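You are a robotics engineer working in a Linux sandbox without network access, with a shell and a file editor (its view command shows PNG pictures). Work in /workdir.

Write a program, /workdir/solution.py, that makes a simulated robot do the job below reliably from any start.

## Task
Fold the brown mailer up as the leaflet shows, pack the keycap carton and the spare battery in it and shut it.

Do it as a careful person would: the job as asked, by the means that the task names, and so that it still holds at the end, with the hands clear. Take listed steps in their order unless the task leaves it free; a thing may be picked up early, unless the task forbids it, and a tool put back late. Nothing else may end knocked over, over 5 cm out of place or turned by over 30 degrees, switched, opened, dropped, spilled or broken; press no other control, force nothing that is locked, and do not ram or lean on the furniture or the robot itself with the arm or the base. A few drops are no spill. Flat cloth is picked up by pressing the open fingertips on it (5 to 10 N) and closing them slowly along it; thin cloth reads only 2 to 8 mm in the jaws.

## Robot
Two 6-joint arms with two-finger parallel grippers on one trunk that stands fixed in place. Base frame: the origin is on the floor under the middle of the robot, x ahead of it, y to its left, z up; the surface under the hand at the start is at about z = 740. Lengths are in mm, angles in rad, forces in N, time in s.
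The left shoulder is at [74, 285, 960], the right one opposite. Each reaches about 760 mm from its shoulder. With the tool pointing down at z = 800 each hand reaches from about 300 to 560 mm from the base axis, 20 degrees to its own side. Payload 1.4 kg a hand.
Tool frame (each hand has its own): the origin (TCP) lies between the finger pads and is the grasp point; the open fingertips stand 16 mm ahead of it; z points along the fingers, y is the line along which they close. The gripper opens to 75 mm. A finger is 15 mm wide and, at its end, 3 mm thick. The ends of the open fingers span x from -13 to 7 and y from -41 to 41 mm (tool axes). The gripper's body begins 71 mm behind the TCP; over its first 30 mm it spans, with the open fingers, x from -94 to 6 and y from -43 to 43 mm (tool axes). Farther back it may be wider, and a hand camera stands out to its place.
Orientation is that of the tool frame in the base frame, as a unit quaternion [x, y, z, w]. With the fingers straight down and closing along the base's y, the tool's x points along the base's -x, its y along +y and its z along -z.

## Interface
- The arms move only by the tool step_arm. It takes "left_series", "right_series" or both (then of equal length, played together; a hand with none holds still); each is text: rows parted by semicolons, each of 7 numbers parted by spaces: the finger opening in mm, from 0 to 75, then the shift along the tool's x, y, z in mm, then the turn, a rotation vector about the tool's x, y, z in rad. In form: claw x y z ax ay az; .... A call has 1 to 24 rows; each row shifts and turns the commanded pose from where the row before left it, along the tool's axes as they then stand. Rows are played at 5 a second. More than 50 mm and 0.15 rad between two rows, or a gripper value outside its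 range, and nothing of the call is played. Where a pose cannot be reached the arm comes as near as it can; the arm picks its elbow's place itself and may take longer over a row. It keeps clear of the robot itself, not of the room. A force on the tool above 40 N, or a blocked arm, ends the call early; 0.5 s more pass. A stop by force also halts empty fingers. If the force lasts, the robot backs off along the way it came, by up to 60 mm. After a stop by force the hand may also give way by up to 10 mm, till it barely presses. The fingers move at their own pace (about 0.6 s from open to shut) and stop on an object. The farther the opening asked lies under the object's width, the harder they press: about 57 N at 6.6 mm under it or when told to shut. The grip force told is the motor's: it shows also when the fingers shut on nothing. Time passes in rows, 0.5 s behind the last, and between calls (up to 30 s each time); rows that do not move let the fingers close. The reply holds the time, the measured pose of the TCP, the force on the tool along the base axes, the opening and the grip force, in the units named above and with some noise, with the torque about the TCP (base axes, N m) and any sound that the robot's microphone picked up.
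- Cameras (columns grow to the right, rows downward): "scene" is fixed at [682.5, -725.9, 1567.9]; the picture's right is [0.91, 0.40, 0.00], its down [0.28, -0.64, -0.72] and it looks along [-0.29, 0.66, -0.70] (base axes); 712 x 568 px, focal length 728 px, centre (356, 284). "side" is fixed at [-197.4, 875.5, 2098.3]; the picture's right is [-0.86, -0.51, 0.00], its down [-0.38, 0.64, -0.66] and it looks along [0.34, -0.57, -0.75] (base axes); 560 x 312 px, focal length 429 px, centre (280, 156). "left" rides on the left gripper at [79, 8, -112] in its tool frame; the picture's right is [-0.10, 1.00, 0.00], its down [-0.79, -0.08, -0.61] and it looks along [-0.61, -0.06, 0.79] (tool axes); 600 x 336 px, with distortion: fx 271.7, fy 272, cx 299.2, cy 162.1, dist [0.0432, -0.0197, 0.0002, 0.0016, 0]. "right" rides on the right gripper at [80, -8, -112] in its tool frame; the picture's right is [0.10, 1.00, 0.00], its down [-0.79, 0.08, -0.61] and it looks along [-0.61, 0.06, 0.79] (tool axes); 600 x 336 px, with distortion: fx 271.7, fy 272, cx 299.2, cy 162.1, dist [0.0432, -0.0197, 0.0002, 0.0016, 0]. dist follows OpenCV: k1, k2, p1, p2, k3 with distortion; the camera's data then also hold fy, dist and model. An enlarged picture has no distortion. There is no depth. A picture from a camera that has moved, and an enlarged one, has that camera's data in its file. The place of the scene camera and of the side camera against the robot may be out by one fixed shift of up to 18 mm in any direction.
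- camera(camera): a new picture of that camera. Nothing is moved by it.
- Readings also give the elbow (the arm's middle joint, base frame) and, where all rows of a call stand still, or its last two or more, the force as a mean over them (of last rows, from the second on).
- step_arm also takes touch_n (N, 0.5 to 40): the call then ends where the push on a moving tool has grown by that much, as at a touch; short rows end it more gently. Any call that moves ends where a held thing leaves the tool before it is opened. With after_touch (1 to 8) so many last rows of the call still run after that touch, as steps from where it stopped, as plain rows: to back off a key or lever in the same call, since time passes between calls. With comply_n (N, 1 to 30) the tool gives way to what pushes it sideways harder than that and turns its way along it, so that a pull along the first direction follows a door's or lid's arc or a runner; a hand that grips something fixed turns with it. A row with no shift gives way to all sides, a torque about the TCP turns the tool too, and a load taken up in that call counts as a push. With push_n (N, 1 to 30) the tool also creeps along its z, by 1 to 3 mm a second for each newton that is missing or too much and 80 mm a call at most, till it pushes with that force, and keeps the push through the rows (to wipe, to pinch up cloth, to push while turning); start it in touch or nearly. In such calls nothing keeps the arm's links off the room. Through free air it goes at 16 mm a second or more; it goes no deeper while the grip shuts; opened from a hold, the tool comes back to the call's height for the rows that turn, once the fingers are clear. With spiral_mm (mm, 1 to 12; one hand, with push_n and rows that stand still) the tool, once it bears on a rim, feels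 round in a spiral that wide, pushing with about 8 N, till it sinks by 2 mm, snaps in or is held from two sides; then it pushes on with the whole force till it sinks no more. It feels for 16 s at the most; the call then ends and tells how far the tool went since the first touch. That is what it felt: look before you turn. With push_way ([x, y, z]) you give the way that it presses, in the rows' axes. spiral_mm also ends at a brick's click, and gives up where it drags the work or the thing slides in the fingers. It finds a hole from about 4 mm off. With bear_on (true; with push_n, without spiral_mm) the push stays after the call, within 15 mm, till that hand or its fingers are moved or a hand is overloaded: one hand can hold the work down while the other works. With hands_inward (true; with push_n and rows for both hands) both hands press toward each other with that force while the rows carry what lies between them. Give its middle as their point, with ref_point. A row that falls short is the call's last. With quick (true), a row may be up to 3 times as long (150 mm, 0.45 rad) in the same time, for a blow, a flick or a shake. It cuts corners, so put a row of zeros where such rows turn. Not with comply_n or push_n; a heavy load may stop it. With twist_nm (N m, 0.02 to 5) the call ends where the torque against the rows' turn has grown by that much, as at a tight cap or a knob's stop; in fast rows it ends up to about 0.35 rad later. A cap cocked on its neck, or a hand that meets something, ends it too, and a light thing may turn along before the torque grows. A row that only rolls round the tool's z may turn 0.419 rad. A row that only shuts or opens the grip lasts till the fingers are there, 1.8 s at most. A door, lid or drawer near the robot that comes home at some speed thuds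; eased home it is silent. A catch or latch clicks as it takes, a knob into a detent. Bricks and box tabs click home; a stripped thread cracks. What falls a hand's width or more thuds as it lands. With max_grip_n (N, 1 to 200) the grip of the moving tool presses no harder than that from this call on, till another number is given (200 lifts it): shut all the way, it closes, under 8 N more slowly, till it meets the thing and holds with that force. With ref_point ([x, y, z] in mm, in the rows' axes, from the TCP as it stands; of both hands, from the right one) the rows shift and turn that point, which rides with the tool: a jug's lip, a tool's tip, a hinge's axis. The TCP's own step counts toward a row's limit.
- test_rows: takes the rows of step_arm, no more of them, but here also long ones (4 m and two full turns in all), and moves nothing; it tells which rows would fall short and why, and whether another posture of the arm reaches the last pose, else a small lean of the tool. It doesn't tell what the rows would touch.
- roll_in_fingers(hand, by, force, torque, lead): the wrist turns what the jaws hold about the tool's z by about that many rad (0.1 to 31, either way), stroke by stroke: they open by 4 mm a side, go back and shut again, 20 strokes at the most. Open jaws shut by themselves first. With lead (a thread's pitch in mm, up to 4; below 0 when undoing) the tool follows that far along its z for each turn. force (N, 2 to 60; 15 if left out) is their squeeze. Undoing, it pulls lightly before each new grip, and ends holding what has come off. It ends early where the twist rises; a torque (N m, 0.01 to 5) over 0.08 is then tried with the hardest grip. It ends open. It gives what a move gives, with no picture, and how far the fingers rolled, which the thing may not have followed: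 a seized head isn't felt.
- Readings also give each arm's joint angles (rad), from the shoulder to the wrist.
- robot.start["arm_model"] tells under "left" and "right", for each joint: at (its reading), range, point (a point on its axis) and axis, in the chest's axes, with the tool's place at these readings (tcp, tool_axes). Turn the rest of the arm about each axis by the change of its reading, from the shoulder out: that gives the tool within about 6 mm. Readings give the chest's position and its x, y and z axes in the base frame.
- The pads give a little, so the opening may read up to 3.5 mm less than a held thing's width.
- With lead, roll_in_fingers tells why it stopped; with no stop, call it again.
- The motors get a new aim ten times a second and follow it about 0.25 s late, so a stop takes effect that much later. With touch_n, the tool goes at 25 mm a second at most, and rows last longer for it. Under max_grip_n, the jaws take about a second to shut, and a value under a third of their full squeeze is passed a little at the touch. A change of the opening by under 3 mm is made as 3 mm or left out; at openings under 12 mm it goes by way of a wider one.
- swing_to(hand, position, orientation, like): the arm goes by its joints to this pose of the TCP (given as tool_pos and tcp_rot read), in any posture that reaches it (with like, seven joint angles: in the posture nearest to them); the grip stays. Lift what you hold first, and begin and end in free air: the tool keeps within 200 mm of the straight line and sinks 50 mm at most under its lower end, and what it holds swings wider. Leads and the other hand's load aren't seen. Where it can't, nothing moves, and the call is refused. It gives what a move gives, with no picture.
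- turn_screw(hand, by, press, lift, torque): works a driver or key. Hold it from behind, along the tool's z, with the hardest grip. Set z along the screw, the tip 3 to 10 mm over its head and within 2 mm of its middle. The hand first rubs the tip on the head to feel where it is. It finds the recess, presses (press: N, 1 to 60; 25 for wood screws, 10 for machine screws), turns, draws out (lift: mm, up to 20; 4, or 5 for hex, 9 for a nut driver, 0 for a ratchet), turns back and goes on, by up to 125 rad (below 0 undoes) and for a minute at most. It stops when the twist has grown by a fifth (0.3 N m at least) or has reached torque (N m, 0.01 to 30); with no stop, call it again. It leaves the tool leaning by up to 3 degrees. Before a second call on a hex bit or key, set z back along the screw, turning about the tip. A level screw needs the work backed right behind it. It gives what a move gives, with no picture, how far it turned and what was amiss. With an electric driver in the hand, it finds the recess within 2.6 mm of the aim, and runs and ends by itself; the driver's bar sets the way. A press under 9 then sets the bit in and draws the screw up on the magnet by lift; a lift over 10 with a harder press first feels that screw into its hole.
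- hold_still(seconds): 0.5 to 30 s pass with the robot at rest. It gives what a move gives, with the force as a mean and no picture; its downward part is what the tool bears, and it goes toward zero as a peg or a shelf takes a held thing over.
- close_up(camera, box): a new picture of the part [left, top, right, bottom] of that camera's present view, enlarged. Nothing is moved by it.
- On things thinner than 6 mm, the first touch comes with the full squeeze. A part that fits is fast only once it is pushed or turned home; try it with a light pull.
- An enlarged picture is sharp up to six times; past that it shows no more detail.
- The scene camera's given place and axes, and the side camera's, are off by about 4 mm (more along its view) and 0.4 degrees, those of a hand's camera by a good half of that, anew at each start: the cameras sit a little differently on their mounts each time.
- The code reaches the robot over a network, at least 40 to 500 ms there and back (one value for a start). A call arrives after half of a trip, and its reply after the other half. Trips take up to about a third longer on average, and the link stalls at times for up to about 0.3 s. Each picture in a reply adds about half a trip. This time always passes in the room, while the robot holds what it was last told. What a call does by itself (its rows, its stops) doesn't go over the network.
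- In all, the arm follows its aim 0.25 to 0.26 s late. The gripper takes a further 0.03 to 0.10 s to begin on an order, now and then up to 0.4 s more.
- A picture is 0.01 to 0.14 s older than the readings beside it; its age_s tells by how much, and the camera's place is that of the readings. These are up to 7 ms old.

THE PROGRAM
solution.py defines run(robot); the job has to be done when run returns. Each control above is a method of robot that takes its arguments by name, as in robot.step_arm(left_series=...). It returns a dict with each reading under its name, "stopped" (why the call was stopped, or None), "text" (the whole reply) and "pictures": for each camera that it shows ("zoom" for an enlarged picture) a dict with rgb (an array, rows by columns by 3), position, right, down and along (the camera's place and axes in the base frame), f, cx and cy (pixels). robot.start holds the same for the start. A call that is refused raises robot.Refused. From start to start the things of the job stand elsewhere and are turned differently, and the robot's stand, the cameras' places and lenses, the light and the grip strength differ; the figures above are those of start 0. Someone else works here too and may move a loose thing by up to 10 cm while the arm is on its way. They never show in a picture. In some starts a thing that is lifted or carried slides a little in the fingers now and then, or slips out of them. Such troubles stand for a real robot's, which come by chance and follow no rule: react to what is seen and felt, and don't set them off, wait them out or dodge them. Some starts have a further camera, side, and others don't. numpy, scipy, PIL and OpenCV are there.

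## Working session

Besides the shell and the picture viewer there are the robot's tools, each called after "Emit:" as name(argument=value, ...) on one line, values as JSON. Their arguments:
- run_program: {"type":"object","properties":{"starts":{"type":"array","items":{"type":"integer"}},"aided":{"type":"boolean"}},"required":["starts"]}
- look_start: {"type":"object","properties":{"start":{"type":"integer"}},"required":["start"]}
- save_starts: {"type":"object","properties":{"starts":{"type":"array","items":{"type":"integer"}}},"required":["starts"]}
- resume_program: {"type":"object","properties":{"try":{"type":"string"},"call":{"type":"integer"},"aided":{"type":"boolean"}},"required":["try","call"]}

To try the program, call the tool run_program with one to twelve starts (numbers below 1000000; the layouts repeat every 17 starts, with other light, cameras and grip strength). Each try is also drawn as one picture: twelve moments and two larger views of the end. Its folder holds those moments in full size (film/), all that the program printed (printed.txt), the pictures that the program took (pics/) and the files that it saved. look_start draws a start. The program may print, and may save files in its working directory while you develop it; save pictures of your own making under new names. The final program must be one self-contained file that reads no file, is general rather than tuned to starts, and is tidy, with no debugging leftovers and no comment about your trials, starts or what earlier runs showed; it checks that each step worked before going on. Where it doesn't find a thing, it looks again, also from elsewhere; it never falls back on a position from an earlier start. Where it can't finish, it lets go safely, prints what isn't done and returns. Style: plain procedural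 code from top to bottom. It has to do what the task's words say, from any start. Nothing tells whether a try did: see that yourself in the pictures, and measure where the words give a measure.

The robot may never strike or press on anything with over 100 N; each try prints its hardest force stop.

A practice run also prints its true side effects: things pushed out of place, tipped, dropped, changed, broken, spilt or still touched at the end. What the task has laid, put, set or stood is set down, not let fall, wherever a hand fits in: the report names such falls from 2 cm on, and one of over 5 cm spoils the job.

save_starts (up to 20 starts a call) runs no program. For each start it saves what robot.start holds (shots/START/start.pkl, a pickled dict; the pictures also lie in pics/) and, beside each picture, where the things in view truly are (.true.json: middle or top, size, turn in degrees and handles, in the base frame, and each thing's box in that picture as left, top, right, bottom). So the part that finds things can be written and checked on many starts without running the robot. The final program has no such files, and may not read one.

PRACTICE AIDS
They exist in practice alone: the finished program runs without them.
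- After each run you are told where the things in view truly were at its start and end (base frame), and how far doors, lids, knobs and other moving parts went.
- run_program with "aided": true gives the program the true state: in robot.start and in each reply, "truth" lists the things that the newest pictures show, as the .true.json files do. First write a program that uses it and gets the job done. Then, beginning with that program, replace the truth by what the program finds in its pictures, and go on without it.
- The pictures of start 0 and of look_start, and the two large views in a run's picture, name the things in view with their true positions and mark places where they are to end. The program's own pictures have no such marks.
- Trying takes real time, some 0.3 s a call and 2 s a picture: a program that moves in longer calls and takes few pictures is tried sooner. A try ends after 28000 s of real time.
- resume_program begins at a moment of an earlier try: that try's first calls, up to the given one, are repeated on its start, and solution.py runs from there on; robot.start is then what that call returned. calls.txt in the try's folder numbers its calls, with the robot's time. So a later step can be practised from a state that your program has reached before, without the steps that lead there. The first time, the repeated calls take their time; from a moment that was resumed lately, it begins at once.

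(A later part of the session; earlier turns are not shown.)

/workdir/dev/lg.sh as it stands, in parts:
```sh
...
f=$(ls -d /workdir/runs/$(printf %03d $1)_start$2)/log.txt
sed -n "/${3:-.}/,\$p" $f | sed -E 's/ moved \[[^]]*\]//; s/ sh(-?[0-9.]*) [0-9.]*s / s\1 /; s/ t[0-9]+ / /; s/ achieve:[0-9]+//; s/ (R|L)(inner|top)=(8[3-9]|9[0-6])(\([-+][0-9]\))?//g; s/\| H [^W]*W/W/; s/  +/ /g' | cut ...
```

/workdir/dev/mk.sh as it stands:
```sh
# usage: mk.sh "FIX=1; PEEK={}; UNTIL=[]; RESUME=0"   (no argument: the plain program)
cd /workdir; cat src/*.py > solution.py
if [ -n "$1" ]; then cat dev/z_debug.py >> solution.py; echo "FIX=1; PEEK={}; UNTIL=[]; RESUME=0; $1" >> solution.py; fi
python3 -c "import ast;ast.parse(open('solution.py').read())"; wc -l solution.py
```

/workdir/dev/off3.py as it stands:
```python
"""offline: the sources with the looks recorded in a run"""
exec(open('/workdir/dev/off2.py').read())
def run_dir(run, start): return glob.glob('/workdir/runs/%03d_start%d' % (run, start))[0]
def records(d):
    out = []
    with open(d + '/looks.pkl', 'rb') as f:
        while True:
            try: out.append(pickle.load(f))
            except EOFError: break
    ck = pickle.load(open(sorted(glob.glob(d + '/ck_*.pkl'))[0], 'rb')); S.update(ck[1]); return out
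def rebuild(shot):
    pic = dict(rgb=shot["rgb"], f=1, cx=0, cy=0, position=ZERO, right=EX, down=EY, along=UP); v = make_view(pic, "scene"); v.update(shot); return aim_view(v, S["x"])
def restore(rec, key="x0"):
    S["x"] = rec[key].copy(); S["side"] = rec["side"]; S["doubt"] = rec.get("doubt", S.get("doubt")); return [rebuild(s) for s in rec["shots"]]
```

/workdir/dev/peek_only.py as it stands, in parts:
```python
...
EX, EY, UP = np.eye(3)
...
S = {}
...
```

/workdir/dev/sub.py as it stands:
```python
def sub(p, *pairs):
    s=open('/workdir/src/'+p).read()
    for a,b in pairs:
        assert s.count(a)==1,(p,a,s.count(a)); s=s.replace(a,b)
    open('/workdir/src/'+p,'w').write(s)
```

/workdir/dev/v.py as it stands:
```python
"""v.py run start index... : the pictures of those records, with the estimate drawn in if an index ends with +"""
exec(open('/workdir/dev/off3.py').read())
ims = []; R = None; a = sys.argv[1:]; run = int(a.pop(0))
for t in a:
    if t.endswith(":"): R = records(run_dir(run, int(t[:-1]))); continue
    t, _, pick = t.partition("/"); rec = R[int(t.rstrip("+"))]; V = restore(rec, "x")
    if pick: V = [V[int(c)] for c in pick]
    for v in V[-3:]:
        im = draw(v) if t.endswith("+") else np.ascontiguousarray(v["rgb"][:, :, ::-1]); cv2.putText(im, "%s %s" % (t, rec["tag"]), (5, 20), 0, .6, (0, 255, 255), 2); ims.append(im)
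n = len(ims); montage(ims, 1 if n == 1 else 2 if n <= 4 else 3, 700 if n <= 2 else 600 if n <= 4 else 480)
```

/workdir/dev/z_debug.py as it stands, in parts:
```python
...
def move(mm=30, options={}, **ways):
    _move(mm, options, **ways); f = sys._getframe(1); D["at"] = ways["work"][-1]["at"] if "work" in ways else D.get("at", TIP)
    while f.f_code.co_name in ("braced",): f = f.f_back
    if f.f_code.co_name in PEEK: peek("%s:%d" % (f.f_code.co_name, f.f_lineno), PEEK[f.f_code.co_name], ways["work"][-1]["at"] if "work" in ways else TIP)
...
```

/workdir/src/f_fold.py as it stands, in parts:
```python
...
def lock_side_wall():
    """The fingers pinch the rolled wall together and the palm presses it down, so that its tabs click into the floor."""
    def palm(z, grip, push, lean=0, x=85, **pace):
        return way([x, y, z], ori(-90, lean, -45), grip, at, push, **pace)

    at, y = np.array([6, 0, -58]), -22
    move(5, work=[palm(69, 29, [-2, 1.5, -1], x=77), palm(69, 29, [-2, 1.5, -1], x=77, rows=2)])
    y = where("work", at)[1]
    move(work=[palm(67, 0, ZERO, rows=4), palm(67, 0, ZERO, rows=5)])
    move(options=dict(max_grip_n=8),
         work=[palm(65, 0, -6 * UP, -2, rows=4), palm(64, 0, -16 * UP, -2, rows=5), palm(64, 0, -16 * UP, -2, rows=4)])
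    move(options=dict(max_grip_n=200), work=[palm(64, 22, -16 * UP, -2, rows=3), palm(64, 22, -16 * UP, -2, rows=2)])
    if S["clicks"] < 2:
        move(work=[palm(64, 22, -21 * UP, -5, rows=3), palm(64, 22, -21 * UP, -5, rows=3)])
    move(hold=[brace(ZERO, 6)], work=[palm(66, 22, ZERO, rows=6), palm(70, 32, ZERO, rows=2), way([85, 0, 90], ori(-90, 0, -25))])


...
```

```bash
cd /workdir && grep -v "^   lag" runs/108_start107/log.txt | cut -c1-200; python3 -W ignore dev/v.py 108 107: 3 4 5 6 7 8 2>&1 | tail -3
```

```text
resumed achieve lock the side wall R 231 miss 0.8
== achieve lock the side wall R #231 t441
 look0 #245 t478 lift_side_flap:1241 sh0.61 0.3s box [379  -1 270] moved [0 0 0] err [ 0.9 -1.5 -0.1] Rinner=8 Rtop=9 Router=48 Lbe=93 Rfe=96 Rbe=90 back=83 front=88(-2) Lfe=95 F -3 0 16 / 2 -3 -2 | H
  peek1 #249 roll_side_wall:1273 box [-1 -1] +0 Rinner=1 Rtop=1 Router=37 lid=-20 F -0 0 19 / 0 3 -1 | H -27 4 7 (2 0 -18) W 187 2 39 (-0.5 0.4 -1.3) g0 lag 1 -2 -0
  peek2 #251 roll_side_wall:1274 box [-1 -1] +0 Rinner=3 Rtop=4 Router=89 F 1 -0 20 / 2 -1 -2 | H -27 4 7 (2 0 -18) W 87 3 111 (-1.4 0.6 -1.3) g0 lag -5 -1 3
  peek3 #253 roll_side_wall:1275 box [-1 -1] +0 Rinner=16 Rtop=86 Router=86 F -0 -1 19 / 0 0 5 | H -27 4 7 (2 0 -18) W 42 -1 61 (0.8 -0.3 -1.9) g61 lag 2 -5 -4
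  peek4 #255 roll_side_wall:1277 box [-1 -1] +0 Rinner=57 Rtop=90 Router=90 Rbe=94 F -1 -1 20 / 1 -1 5 | H -27 4 7 (2 0 -18) W 56 3 29 (-3.5 1.9 -5.6) g32 lag -1 -1 5
  peek5 #257 lock_side_wall:1287 box [-1 -1] +0 Rinner=66 Rtop=93 Rfe=90 Rbe=90 F -0 0 19 / 0 -2 2 | H -27 4 7 (2 0 -18) W 77 -27 67 (-0.7 2.1 0.0) g29 lag -0 -5 -2
  peek6 #259 lock_side_wall:1289 box [-2  0] +1 Rinner=110 Rtop=70 F -0 0 20 / -4 2 0 | H -27 4 7 (2 0 -18) W 84 -27 68 (0.2 0.3 0.3) g8 lag -1 0 1
   #260 heard: click, click
  peek7 #261 lock_side_wall:1290 box [-1  0] +1 Rinner=100 Rtop=80 back=87 F -0 -1 20 / -1 2 12 | H -27 4 7 (2 0 -18) W 78 -24 66 (1.4 0.4 -11.7) g9 lag -7 4 2
  peek8 #263 lock_side_wall:1292 box [-1  0] +1 Rinner=98 F -1 -0 20 / -2 3 13 | H -26 4 7 (2 0 -18) W 76 -25 64 (2.4 -1.0 -9.6) g21 lag -9 3 0
  peek9 #265 lock_side_wall:1295 box [-1 -1] +1 F 1 -0 20 / -1 1 -3 | H -27 2 7 (1 0 -18) W 87 -1 90 (-0.0 -0.3 0.1) g32 lag 2 -1 0
 look10 #270 t511 achieve:1760 sh0.47 1.2s box [380  -1 271] moved [1 0 0] err [ 0.9 -1.1 -0.8] Rinner=98(-8) Rtop=81(+9) Router=90 lid=-20(-2) 
== achieve lock the side wall L #270 t511
 look11 #280 t533 lift_side_flap:1241 sh0.43 0.2s box [380  -1 271] moved [0 0 0] err [ 0.9 -1.1 -0.7] Rinner=98(-8) Rtop=81(+9) Linner=10 Ltop=11 Louter=46 F -3 -1 15 / 2 0 -2 | H -24 3 8 (4 1 -17) W
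  peek12 #284 roll_side_wall:1273 box [ 1 -1] +1 Linner=1 Ltop=2 Louter=38 F 1 1 18 / 0 4 -2 | H -26 2 7 (2 1 -18) W 187 3 39 (-0.5 0.3 -0.9) g0 lag 1 -1 -0
  peek13 #286 roll_side_wall:1274 box [ 1 -1] +1 Linner=4 Ltop=5 Louter=90 F 1 0 19 / 3 -1 -1 | H -26 2 7 (2 1 -18) W 86 5 108 (-0.1 -0.7 1.3) g0 lag -5 1 1
  peek14 #288 roll_side_wall:1275 box [ 1 -1] +1 Linner=14 Ltop=93 Louter=85 F -1 0 19 / 0 3 4 | H -26 2 7 (2 1 -18) W 43 0 58 (0.9 -0.5 -1.1) g64 lag 4 -4 -7
  peek15 #290 roll_side_wall:1277 box [ 1 -1] +1 Linner=49 Ltop=99 Louter=90 F -1 -0 19 / 2 -2 5 | H -26 2 7 (2 1 -18) W 58 5 27 (-3.8 1.2 -4.5) g32 lag 1 1 3
  peek16 #292 lock_side_wall:1287 box [ 1 -1] -0 Lbe=91 Linner=62 Lfe=91 F -1 0 19 / 1 -1 2 | H -26 3 7 (2 1 -18) W 78 -29 65 (-0.9 2.2 0.3) g29 lag 1 -7 -4
  peek17 #294 lock_side_wall:1289 box [1 0] -0 Lbe=90 Linner=109 Ltop=71 Lfe=90 F 0 -0 19 / -4 4 0 | H -26 3 7 (2 1 -18) W 85 -29 65 (0.7 -1.6 2.9) g8 lag 0 -0 -2
   #295 heard: click, click
  peek18 #296 lock_side_wall:1290 box [ 1 -1] -0 Linner=100 Ltop=80 F 1 1 19 / -0 3 14 | H -26 3 7 (2 0 -18) W 79 -26 64 (1.1 0.2 -11.7) g9 lag -6 3 0
  peek19 #298 lock_side_wall:1292 box [ 1 -1] -0 Linner=92 Ltop=88 back=89 F -1 -0 19 / -2 3 13 | H -26 3 7 (2 1 -18) W 77 -27 63 (1.5 -0.1 -10.4) g22 lag -8 2 -1
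  peek20 #300 lock_side_wall:1295 box [ 1 -1] -0 F 1 -2 19 / 0 -2 -3 | H -26 2 7 (1 1 -17) W 86 0 88 (0.4 -0.6 1.4) g32 lag 1 0 -2
 look21 #305 t565 achieve:1760 sh0.37 3.3s box [380   0 271] moved [0 1 0] err [-0.  -0.3  0.1] Rinner=98(-8) Rtop=81(+9) Linner=92(-2) Ltop=88(+2) Louter=90 
Stopped: stopping before handle battery pack. Not done: packing, shutting the lid.
  peek22 #310 end box [1 0] -0 F 1 0 -2 / -2 1 1 | H -117 -18 149 (0 0 -1) W 118 -22 143 (-0.2 0.1 0.5) g8 lag 1 -2 -1
done t571 calls 310 real 304
```

View /workdir/pics/v.png

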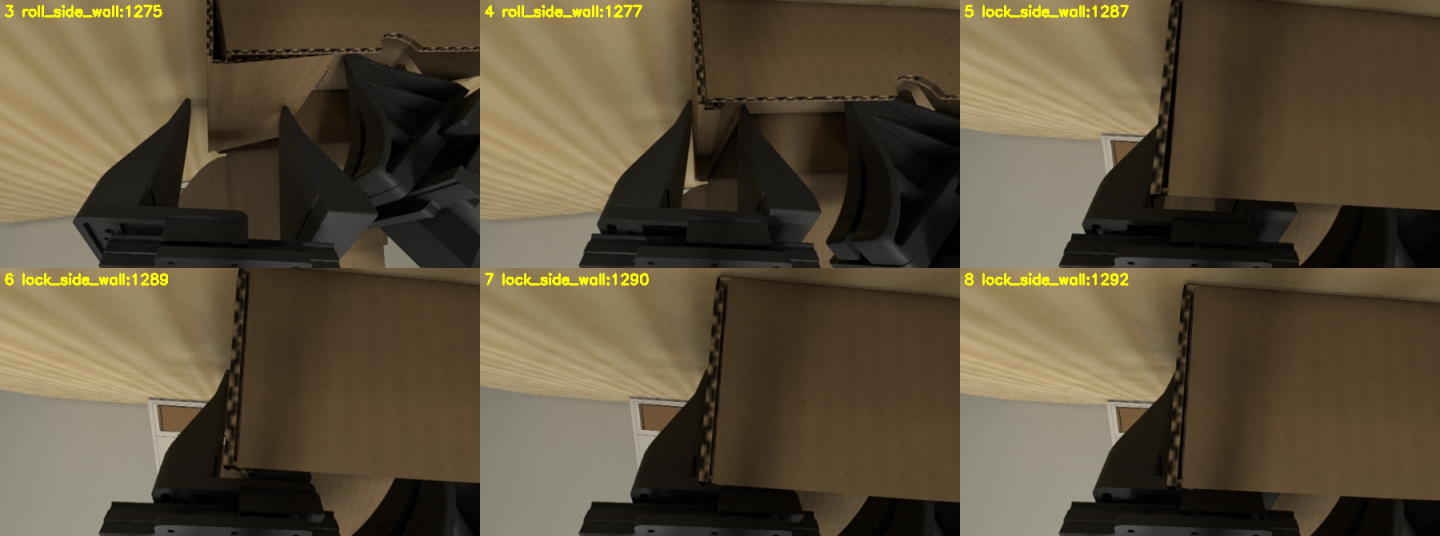

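```bash
cd /workdir && cat > /tmp/e.py <<'EOF'
exec(open('dev/sub.py').read())
sub('f_fold.py',
("""    move(options=dict(max_grip_n=8),
         work=[palm(65, 0, -6 * UP, -2, rows=4), palm(64, 0, -16 * UP, -2, rows=5), palm(64, 0, -16 * UP, -2, rows=4)])
    move(options=dict(max_grip_n=200), work=[palm(64, 22, -16 * UP, -2, rows=3), palm(64, 22, -16 * UP, -2, rows=2)])
    if S["clicks"] < 2:
        move(work=[palm(64, 22, -21 * UP, -5, rows=3), palm(64, 22, -21 * UP, -5, rows=3)])
""", """    move(options=dict(max_grip_n=8), work=[palm(65, 0, -6 * UP, rows=4)])
    for newtons in (12, 16, 20, 24, 28):
        if S["clicks"] < 2:
            move(work=[palm(64, 0, -newtons * UP, rows=4), palm(64, 0, -newtons * UP, rows=2)])
    move(options=dict(max_grip_n=200), work=[palm(64, 22, -21 * UP, -2, rows=4), palm(64, 22, -21 * UP, -2, rows=2)])
"""))
EOF
python3 /tmp/e.py; bash dev/mk.sh 'FIX=0; PEEK=dict(lock_side_wall=("work",)); UNTIL=["battery pack"]; RESUME=107'
```

```text
1953 solution.py
```

Emit:
resume_program(try="107_start102", call=179, aided=true)

```text
start 102: the program ran to its end; ended at 463 s after 38 calls; force stops 0; side effects: none; picture: runs/109_start102/film.png
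truly, at the start (base frame, mm): brown mailer middle [357.0, -96.0, 741.0], turned -88.0 degrees; keycap carton middle [335.0, -398.0, 748.0], turned -5.0 degrees; brown mailer inside top [361.0, -96.0, 743.0], turned -88.0 degrees; spare battery middle [322.0, 237.0, 749.0], turned -27.0 degrees; brown mailer left front ear middle [271.0, 10.0, 741.0], turned to -0.0 degrees (shut 90.0, open 0.0); brown mailer left wall top middle [353.0, 56.0, 741.0], turned to 0.0 degrees (shut 90.0, open 0.0); brown mailer left outer wall middle [354.0, 23.0, 741.0], turned to -0.0 degrees (shut 90.0, open 0.0); brown mailer left inner wall middle [352.0, 90.0, 741.0], turned to 0.0 degrees (shut 90.0, open 0.0); brown mailer right outer wall middle [360.0, -215.0, 741.0], turned to -0.0 degrees (shut 90.0, open 0.0); brown mailer right wall top middle [361.0, -249.0, 741.0], turned to 0.0 degrees (shut 90.0, open 0.0); brown mailer right inner wall middle [362.0, -282.0, 741.0], turned to 0.0 degrees (shut 90.0, open 0.0); brown mailer right front ear middle [277.0, -207.0, 741.0], turned to -0.0 degrees (shut 90.0, open 0.0); brown mailer front wall middle [273.0, -99.0, 741.0], turned to 0.0 degrees (shut 90.0, open 0.0); brown mailer right back ear middle [443.0, -203.0, 741.0], turned to 0.0 degrees (shut 90.0, open 0.0); brown mailer left back ear middle [437.0, 15.0, 741.0], turned to 0.0 degrees (shut 90.0, open 0.0); brown mailer back wall middle [442.0, -94.0, 741.0], turned to -0.0 degrees (shut 90.0, open 0.0)
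truly, at the end (base frame, mm): brown mailer middle [378.0, -5.0, 741.0], turned -91.0 degrees; keycap carton middle [335.0, -398.0, 748.0], turned -5.0 degrees; brown mailer inside top [382.0, -5.0, 743.0], turned -91.0 degrees; spare battery middle [366.0, 329.0, 749.0], turned 0.0 degrees; brown mailer left wall top middle [380.0, 81.0, 803.0], turned to 90.2 degrees (shut 90.0, open 0.0); brown mailer right wall top middle [376.0, -90.0, 803.0], turned to 87.9 degrees (shut 90.0, open 0.0); brown mailer right lid wing middle [451.0, -106.0, 851.0], turned to 1.0 degrees (shut 90.0, open 0.0); brown mailer left lid wing middle [456.0, 93.0, 851.0], turned to 0.0 degrees (shut 90.0, open 0.0); brown mailer left front ear middle [350.0, 81.0, 771.0], turned to 89.5 degrees (shut 90.0, open 0.0); brown mailer left outer wall middle [380.0, 84.0, 772.0], turned to 89.5 degrees (shut 90.0, open 0.0); brown mailer left inner wall middle [380.0, 77.0, 773.0], turned to 89.2 degrees (shut 90.0, open 0.0); brown mailer right outer wall middle [376.0, -93.0, 772.0], turned to 89.5 degrees (shut 90.0, open 0.0); brown mailer right front ear middle [346.0, -89.0, 771.0], turned to 89.5 degrees (shut 90.0, open 0.0); brown mailer right inner wall middle [376.0, -86.0, 773.0], turned to 91.4 degrees (shut 90.0, open 0.0); brown mailer left back ear middle [411.0, 80.0, 771.0], turned to 89.5 degrees (shut 90.0, open 0.0); brown mailer right back ear middle [407.0, -90.0, 771.0], turned to 89.5 degrees (shut 90.0, open 0.0)
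truly, parts that move: brown mailer left front ear turns from 90 (shut) to 0 (open) degrees: -0 at the start, -27.9 to 164.5 on the way, 89.5 at the end; brown mailer left wall top turns from 90 (shut) to 0 (open) degrees: 0 at the start, -0.2 to 99.1 on the way, 90.2 at the end; brown mailer left outer wall turns from 90 (shut) to 0 (open) degrees: -0 at the start, -0.1 to 90.4 on the way, 89.5 at the end; brown mailer left inner wall turns from 90 (shut) to 0 (open) degrees: 0 at the start, 0 to 109.2 on the way, 89.2 at the end; brown mailer right outer wall turns from 90 (shut) to 0 (open) degrees: -0 at the start, -0 to 90.5 on the way, 89.5 at the end; brown mailer right wall top turns from 90 (shut) to 0 (open) degrees: 0 at the start, -0.2 to 95.1 on the way, 87.9 at the end; brown mailer right inner wall turns from 90 (shut) to 0 (open) degrees: 0 at the start, 0 to 106 on the way, 91.4 at the end; brown mailer right front ear turns from 90 (shut) to 0 (open) degrees: -0 at the start, -27.9 to 163.4 on the way, 89.5 at the end
```

Emit:
resume_program(try="107_start107", call=231, aided=true)

```text
start 107: the program ran to its end; ended at 571 s after 77 calls; force stops 0; side effects: none; picture: runs/110_start107/film.png
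truly, at the start (base frame, mm): brown mailer middle [495.0, 5.0, 741.0], turned 118.0 degrees; keycap carton middle [457.0, -424.0, 748.0], turned -98.0 degrees; brown mailer inside top [491.0, 3.0, 743.0], turned 118.0 degrees; spare battery middle [529.0, 231.0, 749.0], turned -106.0 degrees; brown mailer left lid wing middle [394.0, -162.0, 741.0], turned to 0.0 degrees (shut 90.0, open 0.0); brown mailer tuck flap middle [277.0, -111.0, 741.0], turned to -0.0 degrees (shut 90.0, open 0.0); brown mailer lid middle [347.0, -74.0, 741.0], turned to -0.0 degrees (shut 90.0, open 0.0); brown mailer left back ear middle [473.0, -130.0, 741.0], turned to 0.0 degrees (shut 90.0, open 0.0); test card middle [130.0, 590.0, 850.0], turned 3.0 degrees; brown mailer back wall middle [420.0, -35.0, 741.0], turned to -0.0 degrees (shut 90.0, open 0.0); brown mailer right lid wing middle [300.0, 14.0, 741.0], turned to 0.0 degrees (shut 90.0, open 0.0); brown mailer left outer wall middle [551.0, -100.0, 741.0], turned to -0.0 degrees (shut 90.0, open 0.0); brown mailer left wall top middle [567.0, -129.0, 741.0], turned to 0.0 degrees (shut 90.0, open 0.0); brown mailer left inner wall middle [583.0, -159.0, 741.0], turned to 0.0 degrees (shut 90.0, open 0.0); brown mailer right back ear middle [370.0, 62.0, 741.0], turned to 0.0 degrees (shut 90.0, open 0.0); brown mailer left front ear middle [619.0, -51.0, 741.0], turned to -0.0 degrees (shut 90.0, open 0.0)
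truly, at the end (base frame, mm): brown mailer middle [397.0, -3.0, 741.0], turned -92.0 degrees; keycap carton middle [457.0, -424.0, 748.0], turned -98.0 degrees; brown mailer inside top [401.0, -3.0, 743.0], turned -92.0 degrees; spare battery middle [384.0, 329.0, 749.0], turned -179.0 degrees; brown mailer left wall top middle [401.0, 83.0, 803.0], turned to 83.3 degrees (shut 90.0, open 0.0); brown mailer right lid wing middle [466.0, -105.0, 852.0], turned to 1.0 degrees (shut 90.0, open 0.0); brown mailer right wall top middle [394.0, -88.0, 803.0], turned to 88.2 degrees (shut 90.0, open 0.0); brown mailer left lid wing middle [474.0, 94.0, 852.0], turned to 0.2 degrees (shut 90.0, open 0.0); brown mailer left front ear middle [370.0, 84.0, 771.0], turned to 89.5 degrees (shut 90.0, open 0.0); brown mailer left outer wall middle [401.0, 86.0, 772.0], turned to 89.6 degrees (shut 90.0, open 0.0); brown mailer left inner wall middle [400.0, 79.0, 773.0], turned to 96.0 degrees (shut 90.0, open 0.0); brown mailer right outer wall middle [394.0, -91.0, 772.0], turned to 89.5 degrees (shut 90.0, open 0.0); brown mailer right inner wall middle [394.0, -84.0, 773.0], turned to 91.1 degrees (shut 90.0, open 0.0); brown mailer right front ear middle [364.0, -87.0, 771.0], turned to 89.5 degrees (shut 90.0, open 0.0); brown mailer right back ear middle [425.0, -89.0, 771.0], turned to 89.5 degrees (shut 90.0, open 0.0); brown mailer lid middle [470.0, -5.0, 852.0], turned to -19.4 degrees (shut 90.0, open 0.0)
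truly, parts that move: brown mailer left lid wing turns from 90 (shut) to 0 (open) degrees: 0 at the start, 0 to 0.2 on the way, 0.2 at the end; brown mailer tuck flap turns from 90 (shut) to 0 (open) degrees: -0 at the start, -1.2 to -0 on the way, -1.2 at the end; brown mailer lid turns from 90 (shut) to 0 (open) degrees: -0 at the start, -20.6 to -0 on the way, -19.4 at the end; brown mailer left back ear turns from 90 (shut) to 0 (open) degrees: 0 at the start, 0 to 92.8 on the way, 89.5 at the end; brown mailer back wall turns from 90 (shut) to 0 (open) degrees: -0 at the start, -0 to 89.2 on the way, 89.2 at the end; brown mailer right lid wing turns from 90 (shut) to 0 (open) degrees: 0 at the start, 0 to 1.2 on the way, 1 at the end; brown mailer left outer wall turns from 90 (shut) to 0 (open) degrees: -0 at the start, -0 to 90.5 on the way, 89.6 at the end; brown mailer left wall top turns from 90 (shut) to 0 (open) degrees: 0 at the start, -0.1 to 98.8 on the way, 83.3 at the end
```

```bash
cd /workdir && cat runs/109_start102/log.txt runs/110_start107/log.txt | grep  "lock_side\|click" | sed -E 's/box \[[^]]*\] [-+0-9]*//; s/\| H [^W]*//' | cut -c1-150
```

```text
  peek1 #197 lock_side_wall:1287  Linner=74 Ltop=86 Louter=89 Lfe=90 Lbe=90 F -1 -1 19 / 1 -2 4 W 77 -28 66 (-0.4 1.4 1.9) g29 lag 0 -6 -3
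  peek2 #199 lock_side_wall:1289  Linner=109 Ltop=71 F 0 -0 19 / -4 2 0 W 84 -28 66 (0.3 0.1 1.4) g8 lag -1 -0 -1
  peek3 #201 lock_side_wall:1290  F -1 -1 18 / -1 -0 9 W 84 -27 67 (0.4 0.7 -4.5) g9 lag -1 1 2
   #202 heard: click, click
  peek4 #203 lock_side_wall:1293  Linner=100 Ltop=80 F -0 0 18 / -1 -1 14 W 82 -24 67 (0.9 0.6 -9.4) g9 lag -3 3 3
  peek5 #205 lock_side_wall:1294  Linner=89 Ltop=90 F -1 -1 18 / 1 1 23 W 80 -26 65 (2.2 0.1 -13.3) g22 lag -5 2 1
  peek6 #207 lock_side_wall:1295  F 0 0 22 / 1 -2 -1 W 88 1 87 (0.2 -0.5 2.1) g32 lag 3 1 -3
  peek1 #253 lock_side_wall:1287  Rinner=68 Rtop=92 Router=89 Rfe=90 back=84 F -1 -1 20 / 0 -1 2 W 77 -28 67 (-0.9 2.4 -0.6) g28 lag -0 -6 -2
  peek2 #255 lock_side_wall:1289  Rinner=112 Rtop=68 F -0 -0 19 / -4 4 0 W 84 -28 67 (0.4 -0.2 0.2) g8 lag -1 -0 -0
  peek3 #257 lock_side_wall:1290  F -1 -0 19 / -1 -1 6 W 83 -27 67 (0.2 1.2 -5.6) g9 lag -2 1 2
  peek4 #259 lock_side_wall:1293  Rinner=105 Rtop=75 F -0 -0 19 / -2 -0 11 W 80 -25 67 (0.7 1.1 -9.8) g9 lag -5 3 3
   #260 heard: click, click
  peek5 #261 lock_side_wall:1293  Rinner=100 Rtop=80 back=87 F -1 -1 20 / -2 1 14 W 79 -24 66 (1.1 0.6 -12.0) g9 lag -6 4 2
  peek6 #263 lock_side_wall:1294  Rinner=92 Rtop=88 F -1 -1 20 / -2 3 17 W 75 -25 64 (2.4 -0.4 -12.7) g22 lag -10 3 -0
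  peek7 #265 lock_side_wall:1295  F 0 -2 21 / 0 0 -2 W 87 -1 91 (-0.2 0.4 -0.7) g32 lag 2 -1 1
  peek10 #288 lock_side_wall:1287  Lbe=90 Linner=62 Ltop=98 Louter=90 Lfe=90 F 0 0 17 / 4 -6 6 W 79 -35 68 (-1.7 6.5 -3.2) g28 lag 2 -13 -1
  peek11 #290 lock_side_wall:1289  Linner=108 Ltop=72 F -0 1 18 / -2 3 -0 W 84 -36 67 (0.1 0.8 0.1) g8 lag -1 -1 -0
  peek12 #292 lock_side_wall:1290  F 1 1 17 / 0 2 8 W 83 -35 66 (-0.1 2.0 -6.5) g9 lag -2 -1 1
   #293 heard: click, click
  peek13 #294 lock_side_wall:1293  Linner=100 Ltop=81 back=89 F 1 1 17 / -1 -1 13 W 81 -32 65 (0.1 1.6 -10.8) g9 lag -4 2 1
  peek14 #296 lock_side_wall:1294  Linner=96 Ltop=83 F -1 1 18 / 0 0 21 W 79 -37 62 (1.9 1.4 -13.7) g22 lag -6 -2 -2
  peek15 #298 lock_side_wall:1295  front=89 F 1 -1 18 / -2 1 -2 W 86 -0 88 (0.3 -0.6 1.4) g32 lag 1 -0 -2
```

```bash
cd /workdir && cat > /tmp/e.py <<'EOF'
exec(open('dev/sub.py').read())
sub('f_fold.py',
("""    for newtons in (12, 16, 20, 24, 28):
        if S["clicks"] < 2:
            move(work=[palm(64, 0, -newtons * UP, rows=4), palm(64, 0, -newtons * UP, rows=2)])
""", """    for newtons in (15, 20, 25, 30):
        if S["clicks"] < 2:
            move(work=[palm(64, 0, -newtons * UP, rows=5), palm(64, 0, -newtons * UP, rows=2)])
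"""))
EOF
python3 /tmp/e.py; sed -n '1,/^def slide_mailer/p' src/e_table.py | sed -n '/^def next_stroke/,$p'; grep -n -B2 -A3 STOPAT runs/107_start{103,104,106,111}/log.txt | grep -v "^--" | cut -c14-200 | grep -v "sliding the\|anchored"
```

```text
def next_stroke(pose, goal):
    """The next pose on the way: the blank is turned where there is room for it, a part of the turn at a time."""
    here, there = carry(MIDDLE, ZERO, pose), carry(MIDDLE, ZERO, goal)
    left = wrap(goal[2] - pose[2])
    if abs(left) > 20:
        places = table_grid(-TABLE, 10).reshape(-1, 3)
        lacking = 3 * np.maximum(250 - margin("room", places), 0) + 10 * np.maximum(150 - margin("support", places), 0)
        there = places[(np.linalg.norm(places - there, axis=1) + lacking).argmin()]
        left *= (np.linalg.norm(there - here) < 50) / np.ceil(abs(left) / 40)
    middle = here + (there - here) / np.ceil(np.linalg.norm(there - here) / 160 + 1e-6)
    return np.r_[(middle - turn(UP, pose[2] + left) @ MIDDLE)[:2], pose[2] + left]


def swept_places(pose, goals):
    """Where the blank's outline passes on its way through the goals."""
    poses = [pose]
    for goal in goals:
        for _ in range(8):
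            poses += list(np.linspace(poses[-1], next_stroke(poses[-1], goal), 5))
    return carry_all(OUTLINE, ZERO, np.array(poses)).reshape(-1, 3)


def slide_points(pose, goal):
    """For each hand its finished side wall's top to press on, or else flat card: far out, over the table and within easy reach."""
    flat = cv2.erode(FACES[(CARRIED * abs(S["x"][BOX + 3:])).max(1) < 8].max(0), np.ones((35, 35)))
    rows, columns = np.nonzero(flat[::5, ::5])
    points = np.c_[5 * columns - 230, 5 * rows - 130, np.full(len(rows), TABLE + 2)]
    path, chosen = carry_all(points, ZERO, np.linspace(pose, goal, 5)), {}
    for h, out in zip(HANDS, (1, -1)):
        far = np.maximum(np.linalg.norm(path[..., :2] - S["arm"][h]["points"][0, :2], axis=2) - 420, 0)
        awkward = far + np.maximum(260 - path[..., 0], 0) + 4 * np.maximum(20 - margin("support", path), 0)
        chosen[h] = points[(out * path[..., 1] - 3 * awkward).min(0).argmax()]
        if h + " inner" in S["locked"]:
            chosen[h] = np.array([-85 * out, -10, TABLE + 64])
    return chosen


def slide_stroke(goal):
    """Both hands slide the card to the goal, the one with the longer way pressing harder; then they make up for their lag."""
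    pose, R = S["x"][BOX:BOX + 3].copy(), {"left": ori(90, 0, 20), "right": ori(-90, 0, -20)}
    steps = np.linspace(pose, goal, int(np.linalg.norm((goal - pose) * [1, 1, 3]) / 6) + 4)
    paths = {h: carry_all(point[None], ZERO, steps)[:, 0] for h, point in slide_points(pose, goal).items()}
    swing(**{h: spot(paths[h][0] + 60 * UP, R[h], 0) for h in HANDS})
    move(**{h: [spot(path[0] + 10 * UP, R[h]), spot(path[0], R[h], mm=5), spot(path[0], R[h], push=-4 * UP, rows=2)]
            for h, path in paths.items()})
    lengths, ways, press = {h: np.linalg.norm(path[-1] - path[0]) for h, path in paths.items()}, {}, {}
    for h in HANDS:
        path = paths[h] = paths[h] + tip(h) - paths[h][0]
        press[h] = 6 + 7 * lengths[h] / max(lengths.values())
        ways[h] = [spot(path[0], R[h], push=-press[h] * UP, rows=3)]
        for i, (a, b) in enumerate(zip(path, path[1:]), 1):
            drag = 0.42 * (b - a) / (np.linalg.norm(b - a) + 0.1)
            ways[h].append(spot(b, R[h], push=press[h] * (drag - UP), rows=3 if i == 1 else 1))
    for _ in range(4):
        move(**ways)
        lags = {h: (paths[h][-1] - tip(h)) * [1, 1, 0] for h in HANDS}
        if max(map(np.linalg.norm, lags.values())) < 4:
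            break
        ways = {h: [dict(ways[h][-1], p=ways[h][-1]["p"] + np.clip(lags[h], -15, 15), rows=3)] for h in HANDS}
    move(**{h: [spot(tip(h), R[h], push=-press[h] * UP, rows=3), spot(tip(h), R[h]), spot(tip(h) + 60 * UP, R[h])] for h in HANDS})


def slide_mailer(goal, slack=1):
t103/log.txt-12- look6 #84 t134 slide_mailer:1010 sh0.58 2.4s box [ 378  -55 -111] moved [ 42   0 -16] err [ 1.1  0.2 -0.1] 
t103/log.txt-13-   #87 stopped in row 8 (left hand): the force on the tool passed its limit at 40 N (the readings are from after the stop); the commanded pose is now the measured one
t103/log.txt:14:   STOPAT ['fold_front_and_back:1779', 'slide_mailer:1003', 'slide_stroke:984'] ('l', array([-1.,  0.,  2.]), array([-198.,   61.,   10.]), 0.0) ('r', array([0., 0., 1.]),
t103/log.txt-17- look7 #97 t153 slide_mailer:1010 sh0.60 0.5s box [ 374  -56 -109] moved [-4 -1  2] err [ 1.1  0.3 -0.3] 
t104/log.txt-12- look5 #73 t126 slide_mailer:1010 sh0.69 0.6s box [ 336  -33 -116] moved [-4  4 -1] err [-0.8 -0.   0.2] 
t104/log.txt-13-   #76 stopped in row 15 (left hand): the force on the tool passed its limit at 40 N (the readings are from after the stop); the commanded pose is now the measured one
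t104/log.txt:14:   STOPAT ['fold_front_and_back:1779', 'slide_mailer:1003', 'slide_stroke:984'] ('l', array([1., 0., 2.]), array([-208.,  -10.,    5.]), 0.0) ('r', array([2., 0., 0.]), ar
t104/log.txt-17- look6 #86 t147 slide_mailer:1010 sh0.71 0.6s box [ 331  -40 -108] moved [-5 -7  8] err [ 0.3 -0.4  0.5] 
t106/log.txt-9- look2 #51 t80 slide_mailer:1010 sh0.74 0.6s box [ 337  -27 -122] moved [-7  4  0] err [-1.6  0.5 -0.1] 
t106/log.txt-10-   #54 stopped in row 20 (left hand): the force on the tool passed its limit at 40 N (the readings are from after the stop); the commanded pose is now the measured one
t106/log.txt:11:   STOPAT ['fold_front_and_back:1779', 'slide_mailer:1003', 'slide_stroke:984'] ('l', array([0., 0., 2.]), array([-197.,  -20.,    5.]), 0.0) ('r', array([2., 1., 0.]), ar
t106/log.txt-14- look3 #64 t102 slide_mailer:1010 sh0.71 2.6s box [ 330  -41 -106] moved [ -7 -14  16] err [-0.2  1.1 -0.1] 
t111/log.txt-6-== slide_mailer  17 #30 t47
t111/log.txt-7-   #33 stopped in row 15 (right hand): the force on the tool passed its limit at 40 N (the readings are from after the stop); the commanded pose is now the measured one
t111/log.txt:8:   STOPAT ['fold_front_and_back:1779', 'slide_mailer:1003', 'slide_stroke:984'] ('l', array([ 4., -2.,  0.]), array([-194.,  -22.,    6.]), 0.0) ('r', array([-1., -0.,  2.]
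t111/log.txt-11- look1 #43 t70 slide_mailer:1010 sh0.60 0.6s box [355 -56 -77] moved [-4  0 -8] err [-0.   0.4  0.8] 
t111/log.txt-12-   #46 stopped in row 14 (right hand): the force on the tool passed its limit at 40 N (the readings are from after the stop); the commanded pose is now the measured one
t111/log.txt:13:   STOPAT ['fold_front_and_back:1779', 'slide_mailer:1003', 'slide_stroke:984'] ('l', array([ 2., -1.,  0.]), array([-195.,  -34.,    6.]), 0.0) ('r', array([-2., -1.,  2.
t111/log.txt-16- look2 #56 t90 slide_mailer:1010 sh0.57 0.5s box [349 -58 -83] moved [-6 -3 -6] err [ 0.4 -0.1  0.8] 
```

```bash
cd /workdir && ls src dev | head -80 && cat dev/mk.sh && wc -l src/*
```

```text
dev:
BOX
a1.py
a10.py
a11.py
a12.py
a13.py
a14.py
a15.py
a16.py
a17.py
a18.py
a19.py
a2.py
a20.py
a3.py
a4.py
a5.py
a6.py
a7.py
a8.py
a9.py
all.txt
an.py
b.sh
bench.py
box.py
cal0.pkl
ck_back.pkl
ck_back1.pkl
ck_back2.pkl
ck_back3.pkl
ck_front.pkl
cl.py
clear.py
dry.py
dry2.py
e1.py
e10.py
e11.py
e12.py
e13.py
e14.py
e15.py
e16.py
e17.py
e18.py
e19.py
e2.py
e20.py
e21.py
e22.py
e23.py
e24.py
e25.py
e26.py
e27.py
e28.py
e3.py
e4.py
e5.py
e6.py
e7.py
e8.py
e9.py
final_v1.py
lg.sh
lib0.py
lib1.py
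lib2.py
lib3.py
lib4.py
mk.sh
off.py
off2.py
off3.py
p.sh
peek_only.py
plan.py
pv.py
# usage: mk.sh "FIX=1; PEEK={}; UNTIL=[]; RESUME=0"   (no argument: the plain program)
cd /workdir; cat src/*.py > solution.py
if [ -n "$1" ]; then cat dev/z_debug.py >> solution.py; echo "FIX=1; PEEK={}; UNTIL=[]; RESUME=0; $1" >> solution.py; fi
python3 -c "import ast;ast.parse(open('solution.py').read())"; wc -l solution.py
  383 src/a_base.py
   74 src/b_model.py
  247 src/c_see.py
  194 src/d_look.py
  117 src/e_table.py
  301 src/f_fold.py
  221 src/g_pack.py
  155 src/h_shut.py
  129 src/i_run.py
 1821 total
```

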